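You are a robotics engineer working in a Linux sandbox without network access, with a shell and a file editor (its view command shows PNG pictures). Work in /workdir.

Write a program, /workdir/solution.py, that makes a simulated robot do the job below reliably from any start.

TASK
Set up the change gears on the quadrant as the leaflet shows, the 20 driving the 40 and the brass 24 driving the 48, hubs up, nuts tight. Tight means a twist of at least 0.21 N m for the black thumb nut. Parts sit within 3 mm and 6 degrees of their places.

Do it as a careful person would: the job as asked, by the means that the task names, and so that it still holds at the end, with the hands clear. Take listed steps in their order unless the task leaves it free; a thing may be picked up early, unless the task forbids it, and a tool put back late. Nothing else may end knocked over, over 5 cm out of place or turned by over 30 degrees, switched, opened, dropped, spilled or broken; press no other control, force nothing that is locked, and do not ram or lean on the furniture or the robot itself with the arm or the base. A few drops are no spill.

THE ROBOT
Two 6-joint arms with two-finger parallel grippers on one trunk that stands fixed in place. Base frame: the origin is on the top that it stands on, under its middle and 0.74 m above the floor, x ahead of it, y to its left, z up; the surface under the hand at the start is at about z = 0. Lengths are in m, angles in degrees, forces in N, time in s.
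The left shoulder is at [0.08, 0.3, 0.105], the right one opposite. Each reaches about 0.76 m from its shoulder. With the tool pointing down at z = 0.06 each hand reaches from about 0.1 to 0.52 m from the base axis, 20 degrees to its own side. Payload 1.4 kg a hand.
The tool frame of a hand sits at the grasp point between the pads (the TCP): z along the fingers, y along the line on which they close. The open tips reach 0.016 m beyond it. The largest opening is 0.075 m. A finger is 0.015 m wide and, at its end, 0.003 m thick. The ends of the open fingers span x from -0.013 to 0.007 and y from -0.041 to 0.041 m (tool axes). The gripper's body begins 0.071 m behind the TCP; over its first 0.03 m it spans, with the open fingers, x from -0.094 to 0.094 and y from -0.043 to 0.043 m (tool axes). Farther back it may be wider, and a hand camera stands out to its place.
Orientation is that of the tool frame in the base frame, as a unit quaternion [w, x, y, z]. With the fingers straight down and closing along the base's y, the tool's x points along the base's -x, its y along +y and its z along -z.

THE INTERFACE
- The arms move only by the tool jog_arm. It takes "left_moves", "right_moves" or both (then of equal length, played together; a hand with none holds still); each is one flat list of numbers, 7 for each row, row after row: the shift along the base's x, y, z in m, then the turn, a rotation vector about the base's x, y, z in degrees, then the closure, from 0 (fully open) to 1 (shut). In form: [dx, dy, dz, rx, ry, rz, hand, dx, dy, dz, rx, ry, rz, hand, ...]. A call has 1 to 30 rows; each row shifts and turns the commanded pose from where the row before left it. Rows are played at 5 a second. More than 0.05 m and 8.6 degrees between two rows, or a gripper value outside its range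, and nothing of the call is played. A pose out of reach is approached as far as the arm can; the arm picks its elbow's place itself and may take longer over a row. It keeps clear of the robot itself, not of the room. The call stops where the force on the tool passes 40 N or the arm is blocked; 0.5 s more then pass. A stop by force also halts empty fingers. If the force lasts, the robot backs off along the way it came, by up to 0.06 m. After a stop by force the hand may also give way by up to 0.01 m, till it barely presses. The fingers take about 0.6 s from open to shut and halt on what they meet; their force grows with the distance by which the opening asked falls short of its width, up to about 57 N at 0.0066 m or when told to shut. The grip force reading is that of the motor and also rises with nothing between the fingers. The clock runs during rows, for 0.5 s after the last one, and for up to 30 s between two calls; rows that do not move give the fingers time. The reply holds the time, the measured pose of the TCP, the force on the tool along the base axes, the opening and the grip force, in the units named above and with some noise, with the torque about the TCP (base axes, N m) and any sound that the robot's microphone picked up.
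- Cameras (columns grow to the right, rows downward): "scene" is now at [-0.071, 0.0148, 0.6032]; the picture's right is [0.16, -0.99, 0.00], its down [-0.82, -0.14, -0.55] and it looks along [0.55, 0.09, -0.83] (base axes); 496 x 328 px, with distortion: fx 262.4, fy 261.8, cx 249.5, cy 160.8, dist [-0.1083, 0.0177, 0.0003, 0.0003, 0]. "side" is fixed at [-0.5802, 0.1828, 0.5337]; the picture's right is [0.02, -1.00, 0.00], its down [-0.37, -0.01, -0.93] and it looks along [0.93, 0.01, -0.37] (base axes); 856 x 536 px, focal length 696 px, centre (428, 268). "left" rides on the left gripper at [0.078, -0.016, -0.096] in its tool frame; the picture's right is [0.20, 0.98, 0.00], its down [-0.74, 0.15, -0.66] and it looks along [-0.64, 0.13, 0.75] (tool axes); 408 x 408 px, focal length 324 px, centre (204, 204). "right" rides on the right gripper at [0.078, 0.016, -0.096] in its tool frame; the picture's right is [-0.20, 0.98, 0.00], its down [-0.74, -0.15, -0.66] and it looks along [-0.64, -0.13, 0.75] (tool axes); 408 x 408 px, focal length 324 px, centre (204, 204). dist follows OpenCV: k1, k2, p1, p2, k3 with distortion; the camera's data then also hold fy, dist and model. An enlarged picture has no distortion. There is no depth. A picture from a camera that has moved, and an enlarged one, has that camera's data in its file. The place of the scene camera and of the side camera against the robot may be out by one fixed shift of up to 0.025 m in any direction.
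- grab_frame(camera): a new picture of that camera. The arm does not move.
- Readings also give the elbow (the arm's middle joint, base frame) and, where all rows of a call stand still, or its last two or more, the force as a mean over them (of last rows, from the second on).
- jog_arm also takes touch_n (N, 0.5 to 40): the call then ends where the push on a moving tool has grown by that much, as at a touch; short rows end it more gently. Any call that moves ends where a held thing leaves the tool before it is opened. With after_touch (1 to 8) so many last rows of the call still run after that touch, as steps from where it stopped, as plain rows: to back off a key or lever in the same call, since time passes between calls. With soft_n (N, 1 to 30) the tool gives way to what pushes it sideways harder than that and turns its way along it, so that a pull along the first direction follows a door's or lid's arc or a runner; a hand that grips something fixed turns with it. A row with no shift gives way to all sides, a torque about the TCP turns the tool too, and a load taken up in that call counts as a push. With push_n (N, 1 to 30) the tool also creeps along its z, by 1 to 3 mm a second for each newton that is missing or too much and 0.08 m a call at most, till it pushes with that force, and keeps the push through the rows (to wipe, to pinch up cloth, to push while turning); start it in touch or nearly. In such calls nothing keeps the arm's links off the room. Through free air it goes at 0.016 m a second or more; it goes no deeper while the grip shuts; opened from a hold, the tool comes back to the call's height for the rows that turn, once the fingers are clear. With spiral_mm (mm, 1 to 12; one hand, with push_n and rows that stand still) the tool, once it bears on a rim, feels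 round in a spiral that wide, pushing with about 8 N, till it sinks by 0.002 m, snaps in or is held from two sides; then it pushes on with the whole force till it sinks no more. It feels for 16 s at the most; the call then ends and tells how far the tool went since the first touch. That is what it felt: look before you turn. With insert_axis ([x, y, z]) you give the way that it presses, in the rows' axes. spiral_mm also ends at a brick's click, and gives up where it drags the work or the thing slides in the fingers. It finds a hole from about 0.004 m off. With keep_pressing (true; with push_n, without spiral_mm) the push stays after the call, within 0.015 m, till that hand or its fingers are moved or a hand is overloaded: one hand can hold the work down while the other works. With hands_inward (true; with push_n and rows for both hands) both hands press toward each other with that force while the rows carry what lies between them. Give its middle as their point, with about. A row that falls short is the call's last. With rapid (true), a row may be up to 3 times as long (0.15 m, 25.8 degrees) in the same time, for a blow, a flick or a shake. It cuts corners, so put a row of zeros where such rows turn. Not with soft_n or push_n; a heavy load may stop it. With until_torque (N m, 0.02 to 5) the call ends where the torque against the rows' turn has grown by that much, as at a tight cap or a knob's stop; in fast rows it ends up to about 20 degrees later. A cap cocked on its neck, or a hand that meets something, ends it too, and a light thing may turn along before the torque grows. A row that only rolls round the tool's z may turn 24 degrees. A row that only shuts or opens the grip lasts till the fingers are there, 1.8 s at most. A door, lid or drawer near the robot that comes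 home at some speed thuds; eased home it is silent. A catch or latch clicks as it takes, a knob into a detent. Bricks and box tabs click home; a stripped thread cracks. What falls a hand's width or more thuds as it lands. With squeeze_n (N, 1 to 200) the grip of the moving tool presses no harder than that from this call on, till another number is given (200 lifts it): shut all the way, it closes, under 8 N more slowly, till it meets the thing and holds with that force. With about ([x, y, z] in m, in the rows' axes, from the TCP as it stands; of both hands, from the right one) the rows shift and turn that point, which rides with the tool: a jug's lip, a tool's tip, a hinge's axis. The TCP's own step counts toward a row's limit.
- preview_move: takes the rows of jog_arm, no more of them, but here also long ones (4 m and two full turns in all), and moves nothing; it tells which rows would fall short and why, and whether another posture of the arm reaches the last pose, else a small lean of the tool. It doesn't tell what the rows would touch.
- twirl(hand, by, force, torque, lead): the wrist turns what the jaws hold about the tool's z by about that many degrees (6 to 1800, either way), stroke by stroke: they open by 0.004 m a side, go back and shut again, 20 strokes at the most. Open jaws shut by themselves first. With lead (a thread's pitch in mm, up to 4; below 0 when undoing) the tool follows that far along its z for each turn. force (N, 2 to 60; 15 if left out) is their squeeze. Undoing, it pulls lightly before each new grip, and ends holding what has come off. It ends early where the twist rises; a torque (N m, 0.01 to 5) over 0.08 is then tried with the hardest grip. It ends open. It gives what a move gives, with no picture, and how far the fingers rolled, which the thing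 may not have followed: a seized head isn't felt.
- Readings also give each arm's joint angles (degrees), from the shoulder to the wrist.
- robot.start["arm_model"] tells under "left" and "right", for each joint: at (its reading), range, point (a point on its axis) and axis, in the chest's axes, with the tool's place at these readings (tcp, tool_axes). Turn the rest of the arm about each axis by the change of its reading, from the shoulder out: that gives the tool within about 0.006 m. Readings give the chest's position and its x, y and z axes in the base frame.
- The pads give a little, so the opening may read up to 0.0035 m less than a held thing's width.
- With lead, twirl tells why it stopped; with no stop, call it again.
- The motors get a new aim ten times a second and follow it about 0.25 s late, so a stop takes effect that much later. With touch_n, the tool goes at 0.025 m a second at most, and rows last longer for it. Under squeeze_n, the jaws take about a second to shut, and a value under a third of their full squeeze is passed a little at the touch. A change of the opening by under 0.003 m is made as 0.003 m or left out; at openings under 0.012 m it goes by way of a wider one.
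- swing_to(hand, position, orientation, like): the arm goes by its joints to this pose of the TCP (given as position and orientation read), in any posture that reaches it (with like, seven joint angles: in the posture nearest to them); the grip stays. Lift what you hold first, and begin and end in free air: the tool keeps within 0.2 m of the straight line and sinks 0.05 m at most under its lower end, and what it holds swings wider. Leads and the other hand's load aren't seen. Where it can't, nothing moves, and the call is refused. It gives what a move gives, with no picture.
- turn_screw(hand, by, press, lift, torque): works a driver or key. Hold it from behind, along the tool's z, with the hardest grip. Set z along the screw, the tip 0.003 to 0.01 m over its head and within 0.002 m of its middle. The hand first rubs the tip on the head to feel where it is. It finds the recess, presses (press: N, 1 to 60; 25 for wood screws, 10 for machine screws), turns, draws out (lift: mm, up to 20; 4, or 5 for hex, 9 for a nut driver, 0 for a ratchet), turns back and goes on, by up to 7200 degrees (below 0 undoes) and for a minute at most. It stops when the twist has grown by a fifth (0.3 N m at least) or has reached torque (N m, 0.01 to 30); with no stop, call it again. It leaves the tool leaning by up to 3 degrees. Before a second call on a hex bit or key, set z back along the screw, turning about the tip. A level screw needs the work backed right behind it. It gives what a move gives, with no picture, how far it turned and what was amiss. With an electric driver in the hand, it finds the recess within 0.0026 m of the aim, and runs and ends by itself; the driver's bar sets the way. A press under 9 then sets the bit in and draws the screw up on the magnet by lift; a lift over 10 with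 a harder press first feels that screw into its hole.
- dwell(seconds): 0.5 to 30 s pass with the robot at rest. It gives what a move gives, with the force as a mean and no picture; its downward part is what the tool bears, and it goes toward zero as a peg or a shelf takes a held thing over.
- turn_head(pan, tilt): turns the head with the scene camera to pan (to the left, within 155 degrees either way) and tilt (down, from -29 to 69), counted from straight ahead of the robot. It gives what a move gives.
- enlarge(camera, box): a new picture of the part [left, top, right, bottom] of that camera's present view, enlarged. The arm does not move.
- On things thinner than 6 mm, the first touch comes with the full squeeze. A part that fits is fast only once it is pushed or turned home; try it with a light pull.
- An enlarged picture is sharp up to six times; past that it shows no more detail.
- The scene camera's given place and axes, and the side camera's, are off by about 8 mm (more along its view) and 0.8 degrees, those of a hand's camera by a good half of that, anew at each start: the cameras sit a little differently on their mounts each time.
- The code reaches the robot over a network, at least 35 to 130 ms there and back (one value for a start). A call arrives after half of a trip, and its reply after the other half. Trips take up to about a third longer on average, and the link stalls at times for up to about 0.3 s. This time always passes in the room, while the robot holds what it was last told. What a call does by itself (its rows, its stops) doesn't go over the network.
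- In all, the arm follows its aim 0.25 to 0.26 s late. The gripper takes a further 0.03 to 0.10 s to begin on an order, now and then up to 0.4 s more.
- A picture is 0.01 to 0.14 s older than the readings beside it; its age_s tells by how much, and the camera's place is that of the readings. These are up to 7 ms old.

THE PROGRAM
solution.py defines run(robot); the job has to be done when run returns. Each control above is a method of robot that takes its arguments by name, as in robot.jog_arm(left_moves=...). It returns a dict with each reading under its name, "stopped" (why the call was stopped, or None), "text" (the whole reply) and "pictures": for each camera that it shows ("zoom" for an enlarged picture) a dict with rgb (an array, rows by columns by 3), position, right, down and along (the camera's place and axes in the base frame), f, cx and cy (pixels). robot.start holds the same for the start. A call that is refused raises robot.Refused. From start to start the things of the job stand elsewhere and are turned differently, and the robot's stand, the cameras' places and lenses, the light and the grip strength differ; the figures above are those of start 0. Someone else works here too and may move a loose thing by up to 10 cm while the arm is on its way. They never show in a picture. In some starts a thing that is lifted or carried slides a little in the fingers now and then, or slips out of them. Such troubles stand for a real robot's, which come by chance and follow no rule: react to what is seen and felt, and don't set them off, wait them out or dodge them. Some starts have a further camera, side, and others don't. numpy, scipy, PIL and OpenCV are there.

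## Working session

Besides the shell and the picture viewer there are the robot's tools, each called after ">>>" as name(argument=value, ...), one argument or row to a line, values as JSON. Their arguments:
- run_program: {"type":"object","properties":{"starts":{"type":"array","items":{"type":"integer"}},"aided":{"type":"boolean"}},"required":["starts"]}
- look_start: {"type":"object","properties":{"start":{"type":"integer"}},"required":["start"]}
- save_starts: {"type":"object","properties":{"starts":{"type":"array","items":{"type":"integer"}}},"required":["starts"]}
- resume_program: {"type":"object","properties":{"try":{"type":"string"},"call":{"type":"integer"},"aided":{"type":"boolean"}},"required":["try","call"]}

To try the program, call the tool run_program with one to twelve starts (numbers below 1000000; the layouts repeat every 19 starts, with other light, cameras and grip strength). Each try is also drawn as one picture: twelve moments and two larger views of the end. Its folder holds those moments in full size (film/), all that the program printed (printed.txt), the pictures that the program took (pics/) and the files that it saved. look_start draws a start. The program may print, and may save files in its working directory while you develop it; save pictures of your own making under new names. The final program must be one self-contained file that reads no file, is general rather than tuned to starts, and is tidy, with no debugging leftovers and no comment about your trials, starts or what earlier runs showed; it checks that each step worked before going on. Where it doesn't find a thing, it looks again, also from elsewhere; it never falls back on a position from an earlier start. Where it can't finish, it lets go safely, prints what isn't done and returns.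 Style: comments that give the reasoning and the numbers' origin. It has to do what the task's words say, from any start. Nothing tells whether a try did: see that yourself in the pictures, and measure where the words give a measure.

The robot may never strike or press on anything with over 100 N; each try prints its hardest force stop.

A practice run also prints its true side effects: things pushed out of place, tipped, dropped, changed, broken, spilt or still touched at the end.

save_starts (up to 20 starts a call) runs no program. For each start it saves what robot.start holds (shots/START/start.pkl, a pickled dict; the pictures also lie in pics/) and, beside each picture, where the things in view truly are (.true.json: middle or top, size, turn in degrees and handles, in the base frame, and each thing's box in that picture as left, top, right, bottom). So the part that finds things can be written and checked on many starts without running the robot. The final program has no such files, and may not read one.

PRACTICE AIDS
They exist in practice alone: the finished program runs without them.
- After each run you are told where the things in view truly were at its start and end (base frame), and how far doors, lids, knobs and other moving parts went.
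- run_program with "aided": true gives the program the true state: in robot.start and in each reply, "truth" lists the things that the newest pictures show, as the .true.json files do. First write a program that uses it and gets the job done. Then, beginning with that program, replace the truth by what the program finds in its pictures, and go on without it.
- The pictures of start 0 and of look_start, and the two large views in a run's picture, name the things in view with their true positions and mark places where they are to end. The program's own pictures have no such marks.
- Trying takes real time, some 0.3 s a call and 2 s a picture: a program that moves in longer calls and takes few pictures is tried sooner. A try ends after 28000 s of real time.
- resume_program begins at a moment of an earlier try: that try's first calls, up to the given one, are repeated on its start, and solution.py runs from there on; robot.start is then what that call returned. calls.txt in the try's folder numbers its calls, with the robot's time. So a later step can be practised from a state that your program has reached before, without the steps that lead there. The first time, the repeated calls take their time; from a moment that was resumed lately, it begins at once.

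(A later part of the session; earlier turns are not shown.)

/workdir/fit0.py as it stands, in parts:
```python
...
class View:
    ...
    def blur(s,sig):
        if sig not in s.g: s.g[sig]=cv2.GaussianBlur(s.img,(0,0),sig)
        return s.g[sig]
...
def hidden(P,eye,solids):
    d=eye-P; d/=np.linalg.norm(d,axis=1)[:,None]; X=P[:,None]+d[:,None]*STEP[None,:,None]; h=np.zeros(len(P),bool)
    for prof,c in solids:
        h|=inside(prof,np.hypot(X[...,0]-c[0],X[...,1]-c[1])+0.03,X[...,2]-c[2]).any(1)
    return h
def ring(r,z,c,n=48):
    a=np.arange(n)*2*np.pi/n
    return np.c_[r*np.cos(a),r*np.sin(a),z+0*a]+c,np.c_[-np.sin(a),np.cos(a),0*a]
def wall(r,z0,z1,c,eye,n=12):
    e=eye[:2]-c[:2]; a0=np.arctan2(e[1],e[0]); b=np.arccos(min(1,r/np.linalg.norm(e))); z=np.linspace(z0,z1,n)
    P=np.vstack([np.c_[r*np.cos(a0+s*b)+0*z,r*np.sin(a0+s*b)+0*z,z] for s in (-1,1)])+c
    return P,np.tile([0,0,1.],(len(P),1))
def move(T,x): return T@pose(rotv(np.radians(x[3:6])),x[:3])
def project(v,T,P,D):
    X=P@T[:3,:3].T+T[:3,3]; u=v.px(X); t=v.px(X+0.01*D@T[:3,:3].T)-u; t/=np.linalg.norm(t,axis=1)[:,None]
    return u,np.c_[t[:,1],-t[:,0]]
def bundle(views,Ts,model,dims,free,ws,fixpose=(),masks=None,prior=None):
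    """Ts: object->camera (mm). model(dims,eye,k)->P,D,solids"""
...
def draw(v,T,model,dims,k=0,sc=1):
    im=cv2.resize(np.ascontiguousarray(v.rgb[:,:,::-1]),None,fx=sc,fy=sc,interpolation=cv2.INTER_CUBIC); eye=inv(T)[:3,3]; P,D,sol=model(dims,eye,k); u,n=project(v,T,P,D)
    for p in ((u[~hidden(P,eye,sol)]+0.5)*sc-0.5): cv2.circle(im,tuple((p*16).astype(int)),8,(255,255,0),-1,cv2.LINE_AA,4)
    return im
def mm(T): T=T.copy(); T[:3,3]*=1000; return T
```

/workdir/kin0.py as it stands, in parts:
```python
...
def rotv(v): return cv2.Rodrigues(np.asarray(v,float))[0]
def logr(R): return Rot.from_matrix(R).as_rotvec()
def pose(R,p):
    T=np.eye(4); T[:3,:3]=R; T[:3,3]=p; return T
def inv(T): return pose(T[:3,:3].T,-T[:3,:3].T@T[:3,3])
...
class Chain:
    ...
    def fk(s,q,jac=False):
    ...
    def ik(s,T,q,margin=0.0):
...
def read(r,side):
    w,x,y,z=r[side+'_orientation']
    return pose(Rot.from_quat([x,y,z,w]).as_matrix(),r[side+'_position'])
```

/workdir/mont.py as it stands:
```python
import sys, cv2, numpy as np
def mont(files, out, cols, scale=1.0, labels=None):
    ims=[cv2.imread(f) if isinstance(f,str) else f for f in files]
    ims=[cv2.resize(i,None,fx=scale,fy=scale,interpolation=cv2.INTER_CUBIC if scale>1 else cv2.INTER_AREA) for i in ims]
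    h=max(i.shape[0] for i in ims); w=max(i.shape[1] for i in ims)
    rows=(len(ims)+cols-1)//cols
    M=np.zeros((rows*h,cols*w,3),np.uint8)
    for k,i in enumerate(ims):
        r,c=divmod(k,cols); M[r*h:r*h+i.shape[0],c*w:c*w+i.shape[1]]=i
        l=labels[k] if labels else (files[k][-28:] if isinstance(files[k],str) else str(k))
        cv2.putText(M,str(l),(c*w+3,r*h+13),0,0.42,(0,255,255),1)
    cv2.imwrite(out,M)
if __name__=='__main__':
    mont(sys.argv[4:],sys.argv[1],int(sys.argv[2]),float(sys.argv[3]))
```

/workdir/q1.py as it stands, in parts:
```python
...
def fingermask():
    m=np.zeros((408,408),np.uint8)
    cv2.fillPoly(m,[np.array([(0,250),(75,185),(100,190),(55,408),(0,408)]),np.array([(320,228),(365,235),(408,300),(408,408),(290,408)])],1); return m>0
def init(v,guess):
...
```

View /workdir/my/m1.png

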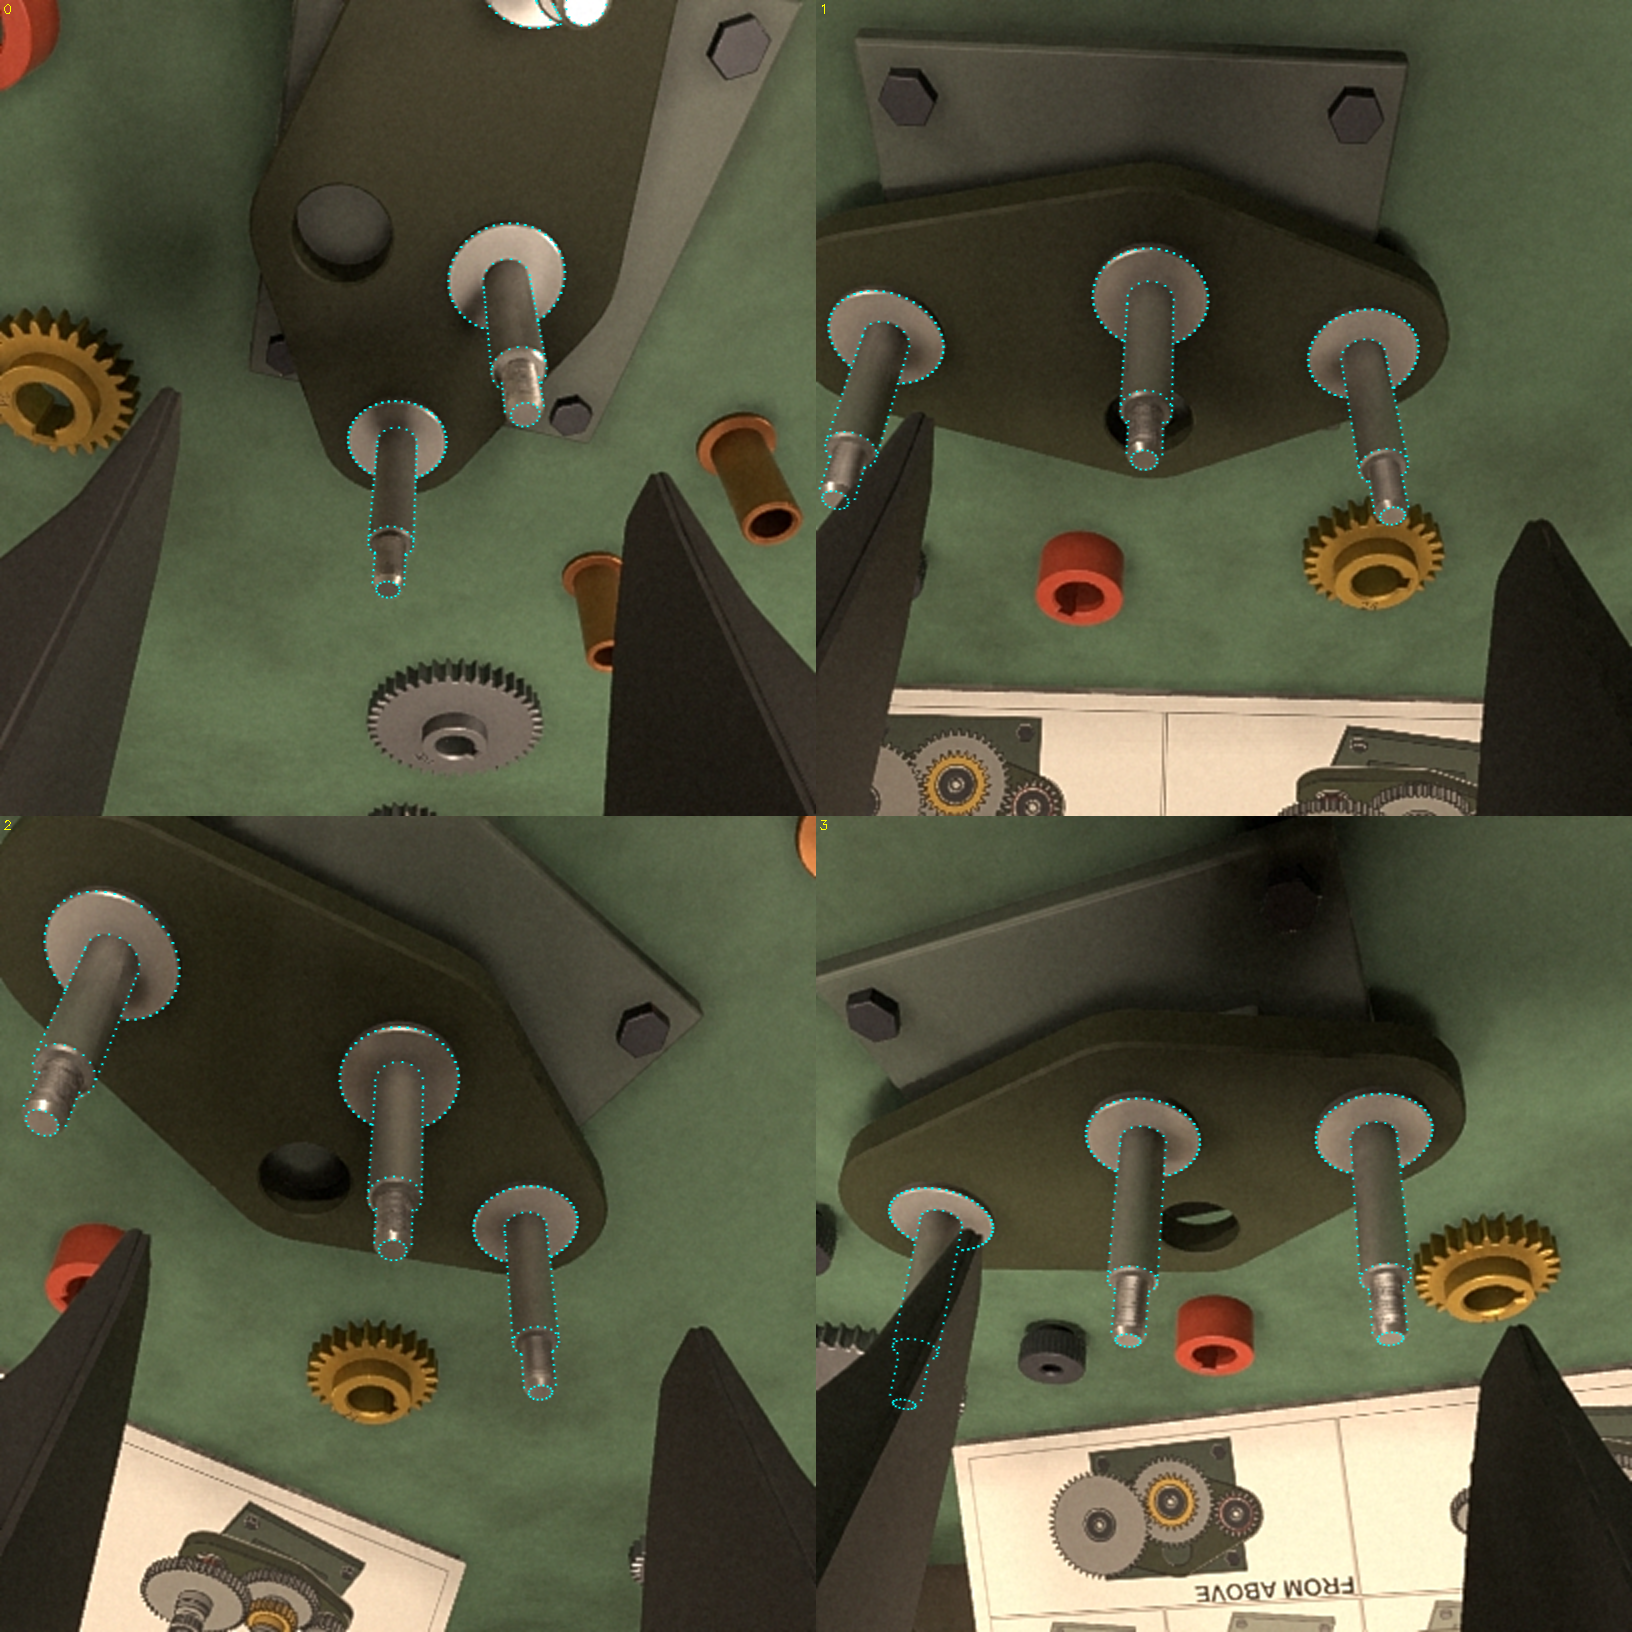

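```bash
cd /workdir; cat > q2.py <<'EOF'
from q1 import *
import sys
D1=dict(ab=60.4,cx=-64.42,cy=-32.88,rc=15,zc=-0.75,zb=-3,rs=6,zs=43.7,rt=3.97,zt=60.4,rtt=2.9)
for run,G in (('006_start0',pose(rotv([0,0,np.radians(30)]),[362.5,168.5,38])),('006_start6',None)):
    st,log=pickle.load(open(f'runs/{run}/log.pkl','rb')); c=Chain(st,'left')
    V=[View(l['pic']) for l in log[:22]]; M=[fingermask()]*22
    if G is None:
        best=[]
        for x in range(370,440,15):
          for y in range(150,220,15):
            for a in (20,28,36,44):
                g=pose(rotv([0,0,np.radians(a)]),[x,y,38]); T=init(V[3],g) if (x%30==10 and y%30==0) else None
                if T is None: continue
                T,_,s=bundle([V[3]],[T],qmodel,D1,[],[10,8,6,5,3,2],masks=M); best.append((s[0,1],mm(V[3].T)@T[0]))
        best.sort(key=lambda b:-b[0]); G=best[0][1]; print(best[0][0],G.round(2))
    Ts=[init(v,G) for v in V]
    Ts,d,s=bundle(V,Ts,qmodel,D1,[],[10,8,6,5,4,3,2,1.5,1.5],masks=M)
    print(s[:,1].round(2))
    good=s[:,1]>0.45
    Ts2,d,s=bundle([v for v,g in zip(V,good) if g],[v for v,g in zip(Ts,good) if g],qmodel,D1,['cx','cy','zt'],[2,1.5,1.5],masks=M); print(d['cx'],d['cy'],d['zt'])
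    R=[read(l['r'],'left') for l in log[:22]]
    Q=[c.ik(r,np.radians(l['r']['left_joint angles'])[J])[0] for r,l in zip(R,log)]
    X=[inv(r)@v.T for r,v in zip(R,V)]
    print('mount',np.mean([x[:3,3] for x in X],0)*1e3,np.std([x[:3,3] for x in X],0)*1e3, np.mean([x[:3,:3] for x in X],0).round(4).T)
    def grav(q):
        T,Jm,P=c.fk(q,True); cm=[(P[1]+P[2])/2,(P[2]+P[3])/2,P[4],(P[5]+T[:3,3])/2]; ms=[1.2,1.0,0.7,0.8]; first=[1,2,3,5]
        return np.array([sum(m*np.cross(p-P[j],[0,0,-9.8])@Jm[3:,j] for p,m,f in zip(cm,ms,first) if f>=j) for j in range(6)])
    GV=[grav(q) for q in Q]; SG=[np.zeros(6)]+[np.sign(Q[i]-Q[i-1]) for i in range(1,22)]
    for name,use in (('mount',[]),('off',[0]),('off+grav',[0,1]),('off+gain',[0,3]),('off+grav+back',[0,1,2]),('all',[0,1,2,3])):
        def f(x):
            W=pose(rotv([0,0,x[3]]),x[:3]); Xe=pose(rotv(x[7:10]),x[4:7]); out=[]
            if not use: W=W@pose(rotv([x[10],x[11],0]),[0,0,0])
            for i in np.where(good)[0]:
                z=np.zeros(6)
                q=Q[i]+(x[10:16] if 0 in use else z)+(x[16:22]*GV[i] if 1 in use else z)+(x[22:28]*SG[i] if 2 in use else z)+(x[28:34]*(Q[i]-Q[0]) if 3 in use else z)
                C=c.fk(q)@inv(c.fk(Q[i]))@V[i].T@Xe; T=Ts[i].copy(); T[:3,3]/=1e3
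                E=inv(W)@C@T; out.append(np.r_[E[:3,3]*1e3,np.degrees(logr(E[:3,:3]))*2])
            return np.r_[np.ravel(out),x[4:7]*50,x[7:10]*20,x[10:16]*3,x[16:22]*10,x[22:]*10]
        r=least_squares(f,np.r_[G[:3,3]/1e3,0.5,np.zeros(30)]); e=r.fun[:6*good.sum()].reshape(-1,6); x=r.x
        print(name,'rms',(e.std(0)/[1,1,1,2,2,2]).round(2),'W',(x[:3]*1e3).round(1),np.degrees(x[3]).round(1),'\n   cam',(x[4:7]*1e3).round(1),np.degrees(x[7:10]).round(2),*[np.degrees(x[10+6*u:16+6*u]).round(2) for u in use])
EOF
time python3 q2.py
```

```text
[0.41 0.4  0.58 0.56 0.44 0.6  0.58 0.62 0.52 0.63 0.59 0.55 0.44 0.52
 0.39 0.61 0.58 0.6  0.49 0.55 0.51 0.53]
-64.38466612630121 -32.852814500359834 60.45230866456723
mount [ 77.29719065 -16.71335967 -96.95174761] [0.53809392 0.99330578 0.22237606] [[ 2.029e-01  9.792e-01  7.000e-04]
 [-7.386e-01  1.536e-01 -6.564e-01]
 [-6.428e-01  1.327e-01  7.544e-01]]
mount rms [0.89 0.91 1.73 0.19 0.26 0.14] W [361.1 164.1  46.4] 31.3 
   cam [-9.8  6.7 -3.2] [ 0.49  1.13 -1.4 ]
off rms [0.43 0.29 0.21 0.13 0.11 0.11] W [381.  164.2  37.7] 30.4 
   cam [-3.8 -2.4  4.9] [ 0.04 -0.21 -0.11] [-0.   -0.14 -0.1  -2.58  1.29  0.74]
off+grav rms [0.41 0.27 0.19 0.13 0.11 0.11] W [380.3 164.6  37.7] 30.4 
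   cam [-3.8 -3.4  5.7] [ 0.05 -0.21 -0.1 ] [-0.   -0.6  -0.65 -2.37  1.31  0.83] [-0.    0.05  0.08  0.17  0.39 -0.05]
off+gain rms [0.41 0.26 0.19 0.12 0.11 0.11] W [379.3 164.7  41.3] 30.4 
   cam [-3.9 -2.4  5. ] [ 0.06 -0.2  -0.11] [-0.   -0.36 -0.58 -1.85  1.3   0.89] [ 0.42  0.26 -0.15 -0.51  0.24  0.08]
off+grav+back rms [0.24 0.18 0.18 0.13 0.1  0.06] W [379.7 164.7  39.5] 30.1 
   cam [-3.6 -2.9  4.8] [ 0.05 -0.25 -0.13] [ 0.   -0.68 -0.84 -2.11  1.28  0.5 ] [0.   0.05 0.08 0.04 0.3  0.01] [-0.08 -0.01 -0.01 -0.02 -0.    0.02]
all rms [0.24 0.16 0.14 0.11 0.1  0.06] W [379.8 164.6  46. ] 30.1 
   cam [-3.8 -0.7  2.8] [ 0.13 -0.25 -0.1 ] [-0.   -0.08 -3.14 -1.15  1.28  0.52] [-0.   -0.    0.34 -0.64  0.37  0.01] [-0.09 -0.   -0.01 -0.02 -0.02  0.02] [-0.09  0.1  -0.38 -0.69  0.51 -0.03]
0.642879283622451 [[ 8.7000e-01 -4.8000e-01 -3.0000e-02  4.0632e+02]
 [ 4.8000e-01  8.7000e-01  4.0000e-02  1.9035e+02]
 [ 0.0000e+00 -5.0000e-02  1.0000e+00  4.4460e+01]
 [ 0.0000e+00  0.0000e+00  0.0000e+00  1.0000e+00]]
[0.6  0.63 0.66 0.61 0.52 0.64 0.62 0.64 0.69 0.62 0.67 0.66 0.46 0.53
 0.65 0.66 0.63 0.67 0.6  0.42 0.64 0.65]
-64.50733729977128 -32.86366892813576 60.40939716822217
mount [ 77.81843675 -16.80294621 -96.9548138 ] [0.69358839 0.48140321 0.19419698] [[ 2.022e-01  9.793e-01  6.000e-04]
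 [-7.392e-01  1.530e-01 -6.559e-01]
 [-6.424e-01  1.322e-01  7.549e-01]]
mount rms [1.05 1.25 1.91 0.21 0.21 0.16] W [405.6 187.6  32.7] 31.3 
   cam [-8.3 -4.8 10.3] [-0.13  1.5  -1.71]
off rms [0.43 0.44 0.25 0.1  0.06 0.13] W [394.8 200.9  41.4] 30.4 
   cam [-3.4  2.6  3.7] [0.23 0.1  0.12] [-0.   -0.54  0.66  1.84  1.57  1.16]
off+grav rms [0.43 0.43 0.24 0.1  0.06 0.13] W [395.1 200.8  40.7] 30.4 
   cam [-3.4  1.8  4.4] [0.23 0.1  0.11] [-0.   -0.44  0.95  1.81  1.57  1.19] [-0.   -0.   -0.08  0.29  0.06 -0.17]
off+gain rms [0.43 0.42 0.23 0.1  0.05 0.11] W [394.6 200.9  43.5] 30.4 
   cam [-3.5  2.1  4.2] [0.24 0.11 0.11] [-0.   -0.49 -0.01  2.43  1.57  1.3 ] [ 0.2  -0.01 -0.08 -0.43  0.13  0.08]
off+grav+back rms [0.3  0.26 0.24 0.07 0.06 0.09] W [395.1 200.6  41.8] 30.0 
   cam [-3.1  2.   3.5] [0.21 0.   0.11] [-0.   -0.37  0.97  1.96  1.57  0.86] [-0.   -0.   -0.12  0.18 -0.   -0.04] [-0.12 -0.01  0.   -0.01 -0.03  0.  ]
all rms [0.3  0.25 0.23 0.07 0.05 0.08] W [393.9 201.   45.4] 30.0 
   cam [-3.2  2.7  2.9] [0.2  0.01 0.11] [-0.   -2.14  1.42  2.53  1.57  0.91] [ 0.    0.18 -0.27 -0.03 -0.2  -0.02] [-0.12 -0.01 -0.   -0.01 -0.04  0.01] [ 0.19 -1.39 -0.13 -0.59  0.    0.01]
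real	0m20.497s
user	0m23.962s
sys	0m0.359s
```

```bash
cd /workdir
cat > p1.py <<'EOF'
from fit0 import *
from mont import mont
O=np.zeros(3)
def seg(a,b,n=6):
    a=np.array(a,float);b=np.array(b,float); t=np.linspace(.1,.9,n)[:,None]; return a+(b-a)*t,np.tile(b-a,(n,1))
def cat(P,sol): return np.vstack([p[0] for p in P]),np.vstack([p[1] for p in P]),sol
def bush(d,eye,k):
    P=[ring(13,d['zf'],O),ring(13,d['zf0'],O),ring(d['ro']+0.05,d['zf1'],O,32),wall(d['ro'],6,41,O,eye,20),ring(d['ro'],d['zo'],O),ring(d['ro2'],44,O),ring(d['ri2'],44,O),ring(d['ri'],d['zi'],O)]
    return cat(P,[([(d['ri'],0),(13,0),(13,d['zf']),(d['ro'],d['zf']),(d['ro'],d['zo']),(d['ro2'],44),(d['ri2'],44),(d['ri'],d['zi'])],O)])
def spacer(d,eye,k):
    P=[ring(16,d['z0'],O),wall(16,2,18,O,eye,14),ring(16,d['zo'],O),ring(d['ro2'],20,O),ring(d['ri2'],20,O),ring(d['ri'],d['zi'],O),ring(d['ri'],d['zi0'],O)]
    return cat(P,[([(d['ri'],d['zi0']),(16,d['z0']),(16,d['zo']),(d['ro2'],20),(d['ri2'],20),(d['ri'],d['zi'])],O)])
def washer(d,eye,k):
    P=[ring(14,d['z0'],O),ring(14,d['zo'],O),ring(d['ro2'],5,O),ring(d['ri2'],5,O),ring(d['ri'],d['zi'],O)]
    return cat(P,[([(d['ri'],0),(14,d['z0']),(14,d['zo']),(d['ro2'],5),(d['ri2'],5),(d['ri'],d['zi'])],O)])
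def nut(d,eye,k):
    P=[ring(14,d['z0'],O),wall(14,8,16,O,eye,8),ring(14,d['zo'],O),ring(d['ro2'],18,O),ring(d['ri2'],18,O),ring(d['ri'],d['zi'],O)]
    return cat(P,[([(d['ri'],0),(14,d['z0']),(14,d['zo']),(d['ro2'],18),(d['ri2'],18),(d['ri'],d['zi'])],O)])
def gear(N):
  def m(d,eye,k):
    P=[ring(d['rh']+.05,d['zt'],O),wall(d['rh'],13,19,O,eye,5),ring(d['rh'],d['zo'],O),ring(d['ro2'],20,O),ring(d['ri2'],20,O),ring(d['ri'],d['zi'],O)]
    for i in range(N):
        R=rotv([0,0,np.radians(d['ph'])+i*2*np.pi/N])
        for a,b,n in (((N-2.2,d['w0']),(N,d['w1']),1),((N,d['w1']),(N+2,d['w2']),1),((N-2.2,-d['w0']),(N,-d['w1']),1),((N,-d['w1']),(N+2,-d['w2']),1),((d['rtip']+N,-.5),(d['rtip']+N,.5),1)):
            a=np.r_[a,d['zt']];b=np.r_[b,d['zt']]; P.append(((R@(a+b)/2)[None],(R@(b-a))[None]))
        R=rotv([0,0,np.radians(d['ph'])+(i+.5)*2*np.pi/N]); P.append(((R@[N+d['root'],0,d['zt']])[None],(R@[0,1,0])[None]))
    for s in (-1,1): P.append(seg([10.5,s*d['kw'],20],[d['kr'],s*d['kw'],20],4))
    P.append(seg([d['kr'],-d['kw'],20],[d['kr'],d['kw'],20],6))
    return cat(P,[([(d['ri'],0),(N-2.5,0),(N-2.5,d['zt']),(d['rh'],d['zt']),(d['rh'],d['zo']),(d['ro2'],20),(d['ri2'],20),(d['ri'],d['zi'])],O)])
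  return m
G=dict(rh=15,zt=12,zo=19.5,ro2=14.5,ri2=10.3,ri=9.2,zi=19,ph=0,w0=1.8,w1=1.45,w2=.65,rtip=2,root=-2.5,kw=3.2,kr=13)
MOD={'keyed bush':(bush,dict(zf=3.5,zf0=.5,zf1=4,ro=9,zo=43,ro2=8,ri2=7,ri=6.2,zi=43.2)),'red gear spacer':(spacer,dict(z0=.5,zo=19.5,ro2=15.5,ri2=10.3,ri=9.2,zi=19,zi0=1)),
'gear washer':(washer,dict(z0=.5,zo=4.5,ro2=13.5,ri2=5.2,ri=4.3,zi=4.2)),'black thumb nut':(nut,dict(z0=6,zo=17,ro2=13,ri2=5,ri=4,zi=17)),
'forty tooth gear':(gear(40),G),'forty-eight tooth gear':(gear(48),G),'twenty-four tooth gear':(gear(24),G),'twenty tooth gear':(gear(20),G)}
CAL={'006_start0':([-3.8,-2.4,4.9],[.04,-.21,-.11],[0,-.14,-.1,-2.58,1.29,.74]),'006_start6':([-3.4,2.6,3.7],[.23,.1,.12],[0,-.54,.66,1.84,1.57,1.16])}
def shift(v,T0,model,d,R=60):
    best=None
    for s in (0.96,0.98,1,1.02,1.04):
        T=T0.copy(); T[:3,3]*=s; eye=inv(T)[:3,3]; P,D,sol=model(d,eye,0); ok=~hidden(P,eye,sol); u,n=project(v,T,P[ok],D[ok])
        I=v.blur(1.5); gx=cv2.Sobel(I,cv2.CV_32F,1,0); gy=cv2.Sobel(I,cv2.CV_32F,0,1)
        for dx in range(-R,R+1,2):
          dy=np.arange(-R,R+1,2); wx=np.clip(u[:,0]+dx,0,407).astype(int)[None]; wy=np.clip(u[None,:,1]+dy[:,None],0,407).astype(int)
          sc=np.minimum(np.linalg.norm(gx[wy,wx]*n[:,0:1]+gy[wy,wx]*n[:,1:2],axis=2),2).sum(1)
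          if best is None or sc.max()>best[0]: best=(sc.max(),dx,dy[sc.argmax()],T)
    T=best[3].copy(); T[:2,3]+=np.array(best[1:3])/v.f*T[2,3]; return T
if __name__=='__main__':
  ims=[]
  for name,(model,d0) in MOD.items():
    V=[];Ts=[];Ws=[]
    for run,(xt,xr,dq) in CAL.items():
        st,log=pickle.load(open(f'runs/{run}/log.pkl','rb')); c=Chain(st,'left')
        things=[t for t in st['truth'] if t['name']!='peg strip']
        for t,l in zip(things,log[23::2]):
            if t['name']!=name or (run=='006_start0' and name=='twenty tooth gear'): continue
            v=View(l['pic']); q=c.ik(read(l['r'],'left'),np.radians(l['r']['left_joint angles'])[J])[0]
            C=mm(c.fk(q+np.radians(dq))@inv(c.fk(q))@v.T@pose(rotv(np.radians(xr)),np.array(xt)/1e3))
            W=pose(rotv([0,0,np.radians(t['yaw'])]),[t['centre'][0]*1e3,t['centre'][1]*1e3,t['foot_top_z'][0]*1e3])
            V.append(v); Ts.append(shift(v,inv(C)@W,model,d0,90)); Ws.append((C,W))
    Ts,d,s=bundle(V,Ts,model,d0,[],[6,5,4,4,3],fixpose=(3,4) if 'tooth' in name else (3,4,5))
    Ts,d,s=bundle(V,Ts,model,d0,[k for k in d0 if k not in ('rtip',)],[4,4,3,3,3,2.5,2,2,2],fixpose=(3,4) if 'tooth' in name else (3,4,5))
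    print(name,{k:round(float(x),2) for k,x in d.items()},s[:,1].round(2))
    for (C,W),T in zip(Ws,Ts): print('   ',((C@T)[:3,3]-W[:3,3]).round(1),np.degrees(logr((inv(W)@C@T)[:3,:3])).round(1))
    ims.append(draw(V[0],Ts[0],model,d,sc=1.3))
  mont(ims,'my/m1.png',3)
EOF
time python3 p1.py
```

```text
keyed bush {'zf': 3.78, 'zf0': 0.98, 'zf1': 4.57, 'ro': 8.93, 'zo': 42.91, 'ro2': 7.99, 'ri2': 7.06, 'ri': 6.21, 'zi': 42.84} [0.13 0.21 0.21 0.29 0.5  0.61]
    [10.9  0.5  9.7] [0. 0. 0.]
    [11.9  2.1  8.9] [0. 0. 0.]
    [11.2  1.3  9.1] [0. 0. 0.]
    [-8.4  2.9  3.9] [0. 0. 0.]
    [-8.3  4.6  7.4] [0. 0. 0.]
    [-8.8  3.4  8.5] [0. 0. 0.]
red gear spacer {'z0': 0.54, 'zo': 19.53, 'ro2': 15.58, 'ri2': 10.27, 'ri': 9.24, 'zi': 18.99, 'zi0': 1.14} [0.46 0.56 0.39 0.51]
    [14.4 -1.   9.5] [0. 0. 0.]
    [14.2  2.1  4.8] [0. 0. 0.]
    [-7.1  2.  13.4] [0. 0. 0.]
    [-6.4  0.4 11. ] [0. 0. 0.]
gear washer {'z0': 0.3, 'zo': 4.53, 'ro2': 13.61, 'ri2': 4.96, 'ri': 4.35, 'zi': 4.33} [0.71 0.32 0.32 0.82 0.77 0.76]
    [14.4 -0.8  5.7] [0. 0. 0.]
    [16.7 -2.3  2.9] [0. 0. 0.]
    [15.6 -2.4  4. ] [0. 0. 0.]
    [-6.6  1.4  9.1] [0. 0. 0.]
    [-6.5  0.6  9.8] [0. 0. 0.]
    [-6.5  0.2 10.7] [0. 0. 0.]
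black thumb nut {'z0': 5.9, 'zo': 17.04, 'ro2': 13.33, 'ri2': 5.11, 'ri': 4.07, 'zi': 17.03} [0.18 0.2  0.35 0.3  0.38 0.3 ]
    [11.4  2.4 11.3] [0. 0. 0.]
    [ 8.5  3.5 11.4] [0. 0. 0.]
    [10.7  1.6 11.8] [0. 0. 0.]
    [-7.6  0.2  9.1] [0. 0. 0.]
    [-8.5  0.4  7.7] [0. 0. 0.]
    [-7.4  2.   6.3] [0. 0. 0.]
forty tooth gear {'rh': 15.28, 'zt': 11.25, 'zo': 20.02, 'ro2': 15.18, 'ri2': 10.28, 'ri': 9.26, 'zi': 18.82, 'ph': 1.97, 'w0': 1.59, 'w1': 1.18, 'w2': 0.59, 'rtip': 2.0, 'root': -2.56, 'kw': 3.3, 'kr': 12.15} [0.42 0.48]
    [14.   2.2  2.9] [-0.  -0.  -2.3]
    [-8.7  2.1  5.1] [-0.  -0.  -1.9]
forty-eight tooth gear {'rh': 15.16, 'zt': 11.47, 'zo': 19.77, 'ro2': 14.65, 'ri2': 10.49, 'ri': 9.26, 'zi': 19.65, 'ph': -1.17, 'w0': 1.66, 'w1': 1.34, 'w2': 0.68, 'rtip': 2.0, 'root': -2.47, 'kw': 3.25, 'kr': 12.52} [0.13 0.44]
    [13.   1.1  4. ] [-0.   0.   1.5]
    [-7.1  1.   8.4] [-0.   0.   2.1]
twenty-four tooth gear {'rh': 15.15, 'zt': 11.92, 'zo': 19.76, 'ro2': 14.6, 'ri2': 10.29, 'ri': 9.27, 'zi': 19.49, 'ph': -0.19, 'w0': 1.66, 'w1': 1.36, 'w2': 0.7, 'rtip': 2.0, 'root': -2.7, 'kw': 3.15, 'kr': 13.49} [0.16 0.34]
    [13.7  2.3  6.2] [-0.   0.  -0.2]
    [-5.5  2.8  6.7] [ 0.  -0.   0.1]
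twenty tooth gear {'rh': 15.37, 'zt': 11.37, 'zo': 19.98, 'ro2': 15.01, 'ri2': 10.46, 'ri': 9.44, 'zi': 18.91, 'ph': 2.47, 'w0': 1.56, 'w1': 1.2, 'w2': 0.64, 'rtip': 2.0, 'root': -2.51, 'kw': 3.3, 'kr': 13.16} [0.43]
    [-11.3   5.2  10. ] [-0.  -0.  -2.7]
real	0m46.614s
user	0m46.261s
sys	0m0.262s
```

View /workdir/my/m1.png

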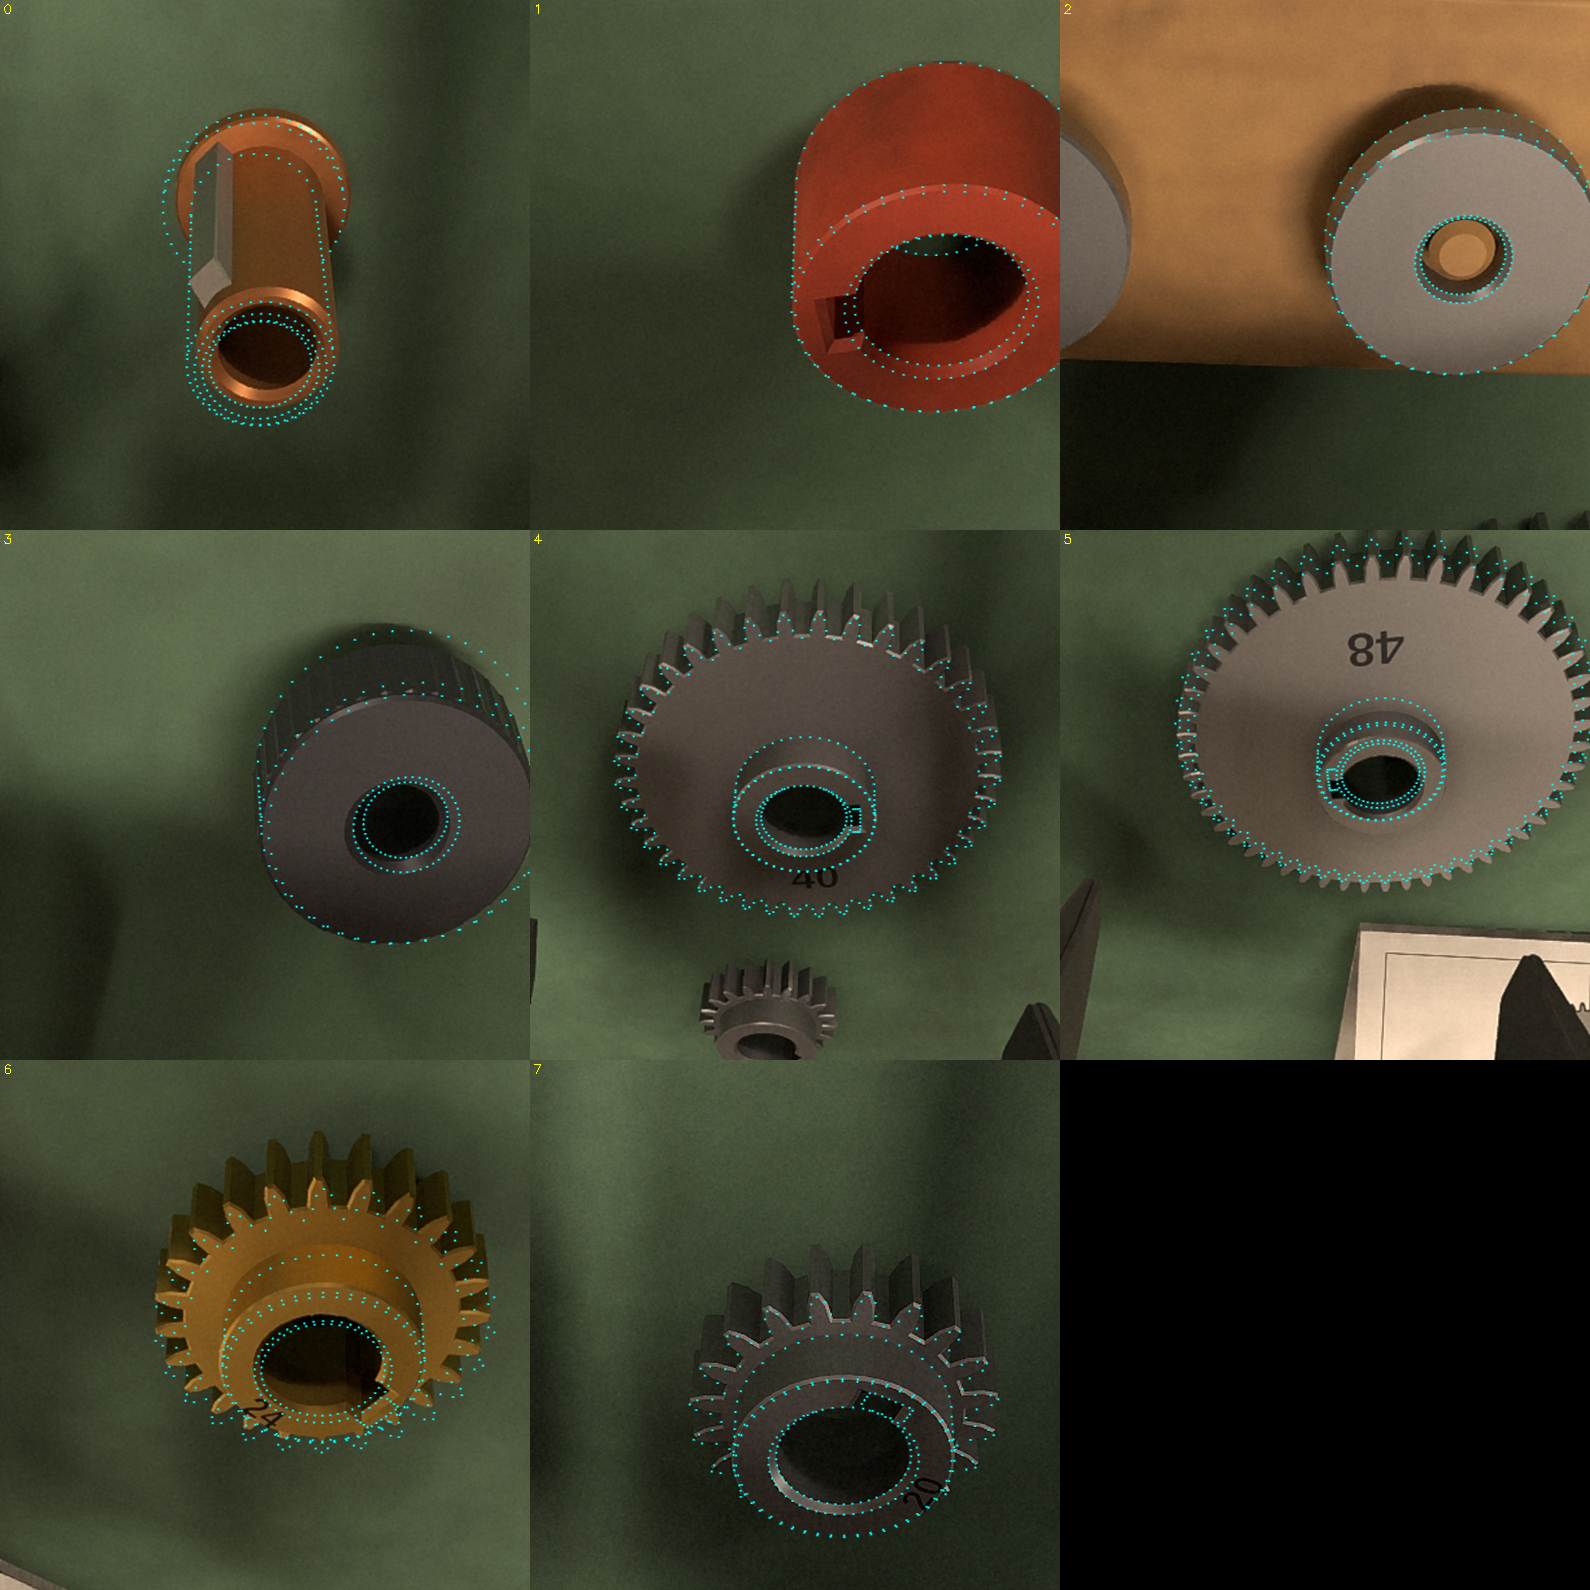

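```bash
cd /workdir; python3 - <<'EOF'
s=open('p1.py').read()
a=s.index('def shift'); b=s.index("if __name__")
s=s[:a]+'''def shift(v,T0,model,d,R=60,yaws=(0,)):
    best=None
    I=v.blur(1.0); gx=cv2.Sobel(I,cv2.CV_32F,1,0)/8; gy=cv2.Sobel(I,cv2.CV_32F,0,1)/8
    G=[np.linalg.norm(gx*np.cos(a)+gy*np.sin(a),axis=2) for a in np.arange(12)*np.pi/12]
    G=[np.maximum(G[k]-G[(k+6)%12],0) for k in range(12)]; G=[np.pad(cv2.GaussianBlur(g/(g+0.1),(0,0),1.0),200) for g in G]
    for s in np.arange(0.95,1.051,0.01):
      for yw in yaws:
        T=move(T0,[0,0,0,0,0,yw]); T[:3,3]*=s; eye=inv(T)[:3,3]; P,D,sol=model(d,eye,0); ok=~hidden(P,eye,sol); u,n=project(v,T,P[ok],D[ok])
        k=np.round(np.arctan2(n[:,1],n[:,0])/np.pi*12).astype(int)%12; u=np.clip(np.round(u).astype(int),-100,500)+200
        sc=sum(G[i][y-R:y+R+1,x-R:x+R+1] for i,(x,y) in zip(k,u))/len(u)
        if best is None or sc.max()>best[0]: y,x=np.unravel_index(sc.argmax(),sc.shape); best=(sc.max(),x-R,y-R,T)
    T=best[3].copy(); T[:2,3]+=np.array(best[1:3])/v.f*T[2,3]; return T
'''+s[b:]
s=s.replace("            V.append(v);","            C[:3,3]-={'006_start0':[13,0,7],'006_start6':[-7.5,2,9]}[run]\n            V.append(v);").replace("[6,5,4,4,3]","[4,4,3]").replace("if k not in ('rtip',)","if k not in ('rtip','ph')")
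s=s.replace("print('   ',((C@T)[:3,3]-W[:3,3]).round(1),np.degrees(logr((inv(W)@C@T)[:3,:3])).round(1))","print('   ',((C@T)[:3,3]-W[:3,3]).round(1),np.degrees(logr((inv(W)@C@T)[:3,:3])).round(1)[2],end='')\n    print()")
open('p1.py','w').write(s)
EOF
time python3 p1.py
```

```text
keyed bush {'zf': 3.94, 'zf0': 1.15, 'zf1': 4.8, 'ro': 8.99, 'zo': 43.11, 'ro2': 8.2, 'ri2': 7.24, 'ri': 6.2, 'zi': 42.98} [0.29 0.52 0.52 0.61 0.54 0.71]
    [-1.5  2.7 -3.7] 0.0    [ 0.   2.4 -3.8] 0.0    [-0.5  1.6 -3.9] 0.0    [-1.9  0.3 -2.3] 0.0    [-0.7  2.5 -1.9] 0.0    [-1.3  1.4 -0.7] 0.0
red gear spacer {'z0': 0.54, 'zo': 19.53, 'ro2': 15.58, 'ri2': 10.27, 'ri': 9.24, 'zi': 18.99, 'zi0': 1.14} [0.46 0.56 0.4  0.51]
    [ 1.4 -1.   2.5] 0.0    [ 1.2  2.1 -2.2] 0.0    [0.4 0.  4.4] 0.0    [ 1.1 -1.6  2. ] 0.0
gear washer {'z0': 0.3, 'zo': 4.48, 'ro2': 13.61, 'ri2': 4.96, 'ri': 4.34, 'zi': 4.35} [0.72 0.73 0.71 0.81 0.78 0.77]
    [ 1.4 -0.8 -1.2] 0.0    [ 1.8 -0.8 -0.3] 0.0    [ 1.1 -0.8  0.5] 0.0    [ 0.9 -0.6  0.1] 0.0    [ 1.  -1.4  0.8] 0.0    [ 1.  -1.8  1.8] 0.0
black thumb nut {'z0': 5.85, 'zo': 16.79, 'ro2': 13.15, 'ri2': 5.18, 'ri': 4.19, 'zi': 16.98} [0.58 0.21 0.47 0.48 0.54 0.51]
    [-1.1  1.2  2.9] 0.0    [ 0.6  1.2 -0.7] 0.0    [-2.7  1.9  5.3] 0.0    [-1.8  1.7  5.2] 0.0    [-3.4  1.2  3.9] 0.0    [-3.2  1.6  3.1] 0.0
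forty tooth gear {'rh': 15.37, 'zt': 12.07, 'zo': 20.85, 'ro2': 14.63, 'ri2': 9.73, 'ri': 9.27, 'zi': 20.5, 'ph': 0.0, 'w0': 1.64, 'w1': 1.28, 'w2': 0.64, 'rtip': 2.0, 'root': -2.53, 'kw': 3.36, 'kr': 12.23} [0.5  0.54]
    [ 0.3  2.  -5.1] -0.3    [-1.1  0.1 -4.8] 0.1
forty-eight tooth gear {'rh': 15.19, 'zt': 10.78, 'zo': 19.07, 'ro2': 15.15, 'ri2': 10.2, 'ri': 9.26, 'zi': 18.85, 'ph': 0.0, 'w0': 1.6, 'w1': 1.17, 'w2': 0.56, 'rtip': 2.0, 'root': -2.58, 'kw': 2.3, 'kr': 13.05} [0.51 0.55]
    [ 1.4  0.1 -0.2] 0.5    [ 0.1 -0.7  0.8] 0.6
twenty-four tooth gear {'rh': 15.19, 'zt': 11.11, 'zo': 19.22, 'ro2': 14.98, 'ri2': 10.17, 'ri': 9.18, 'zi': 18.95, 'ph': 0.0, 'w0': 1.68, 'w1': 1.19, 'w2': 0.51, 'rtip': 2.0, 'root': -2.51, 'kw': 3.8, 'kr': 13.09} [0.52 0.56]
    [ 0.   2.  -1.6] -0.2    [-0.5  1.2  1.4] -0.1
twenty tooth gear {'rh': 15.04, 'zt': 11.73, 'zo': 19.43, 'ro2': 14.63, 'ri2': 9.99, 'ri': 9.01, 'zi': 19.01, 'ph': 0.0, 'w0': 1.75, 'w1': 1.02, 'w2': 0.27, 'rtip': 2.0, 'root': -2.51, 'kw': 3.59, 'kr': 12.79} [0.49]
    [-6.5 -0.7  5.7] -0.2
real	0m13.642s
user	0m12.453s
sys	0m1.017s
```

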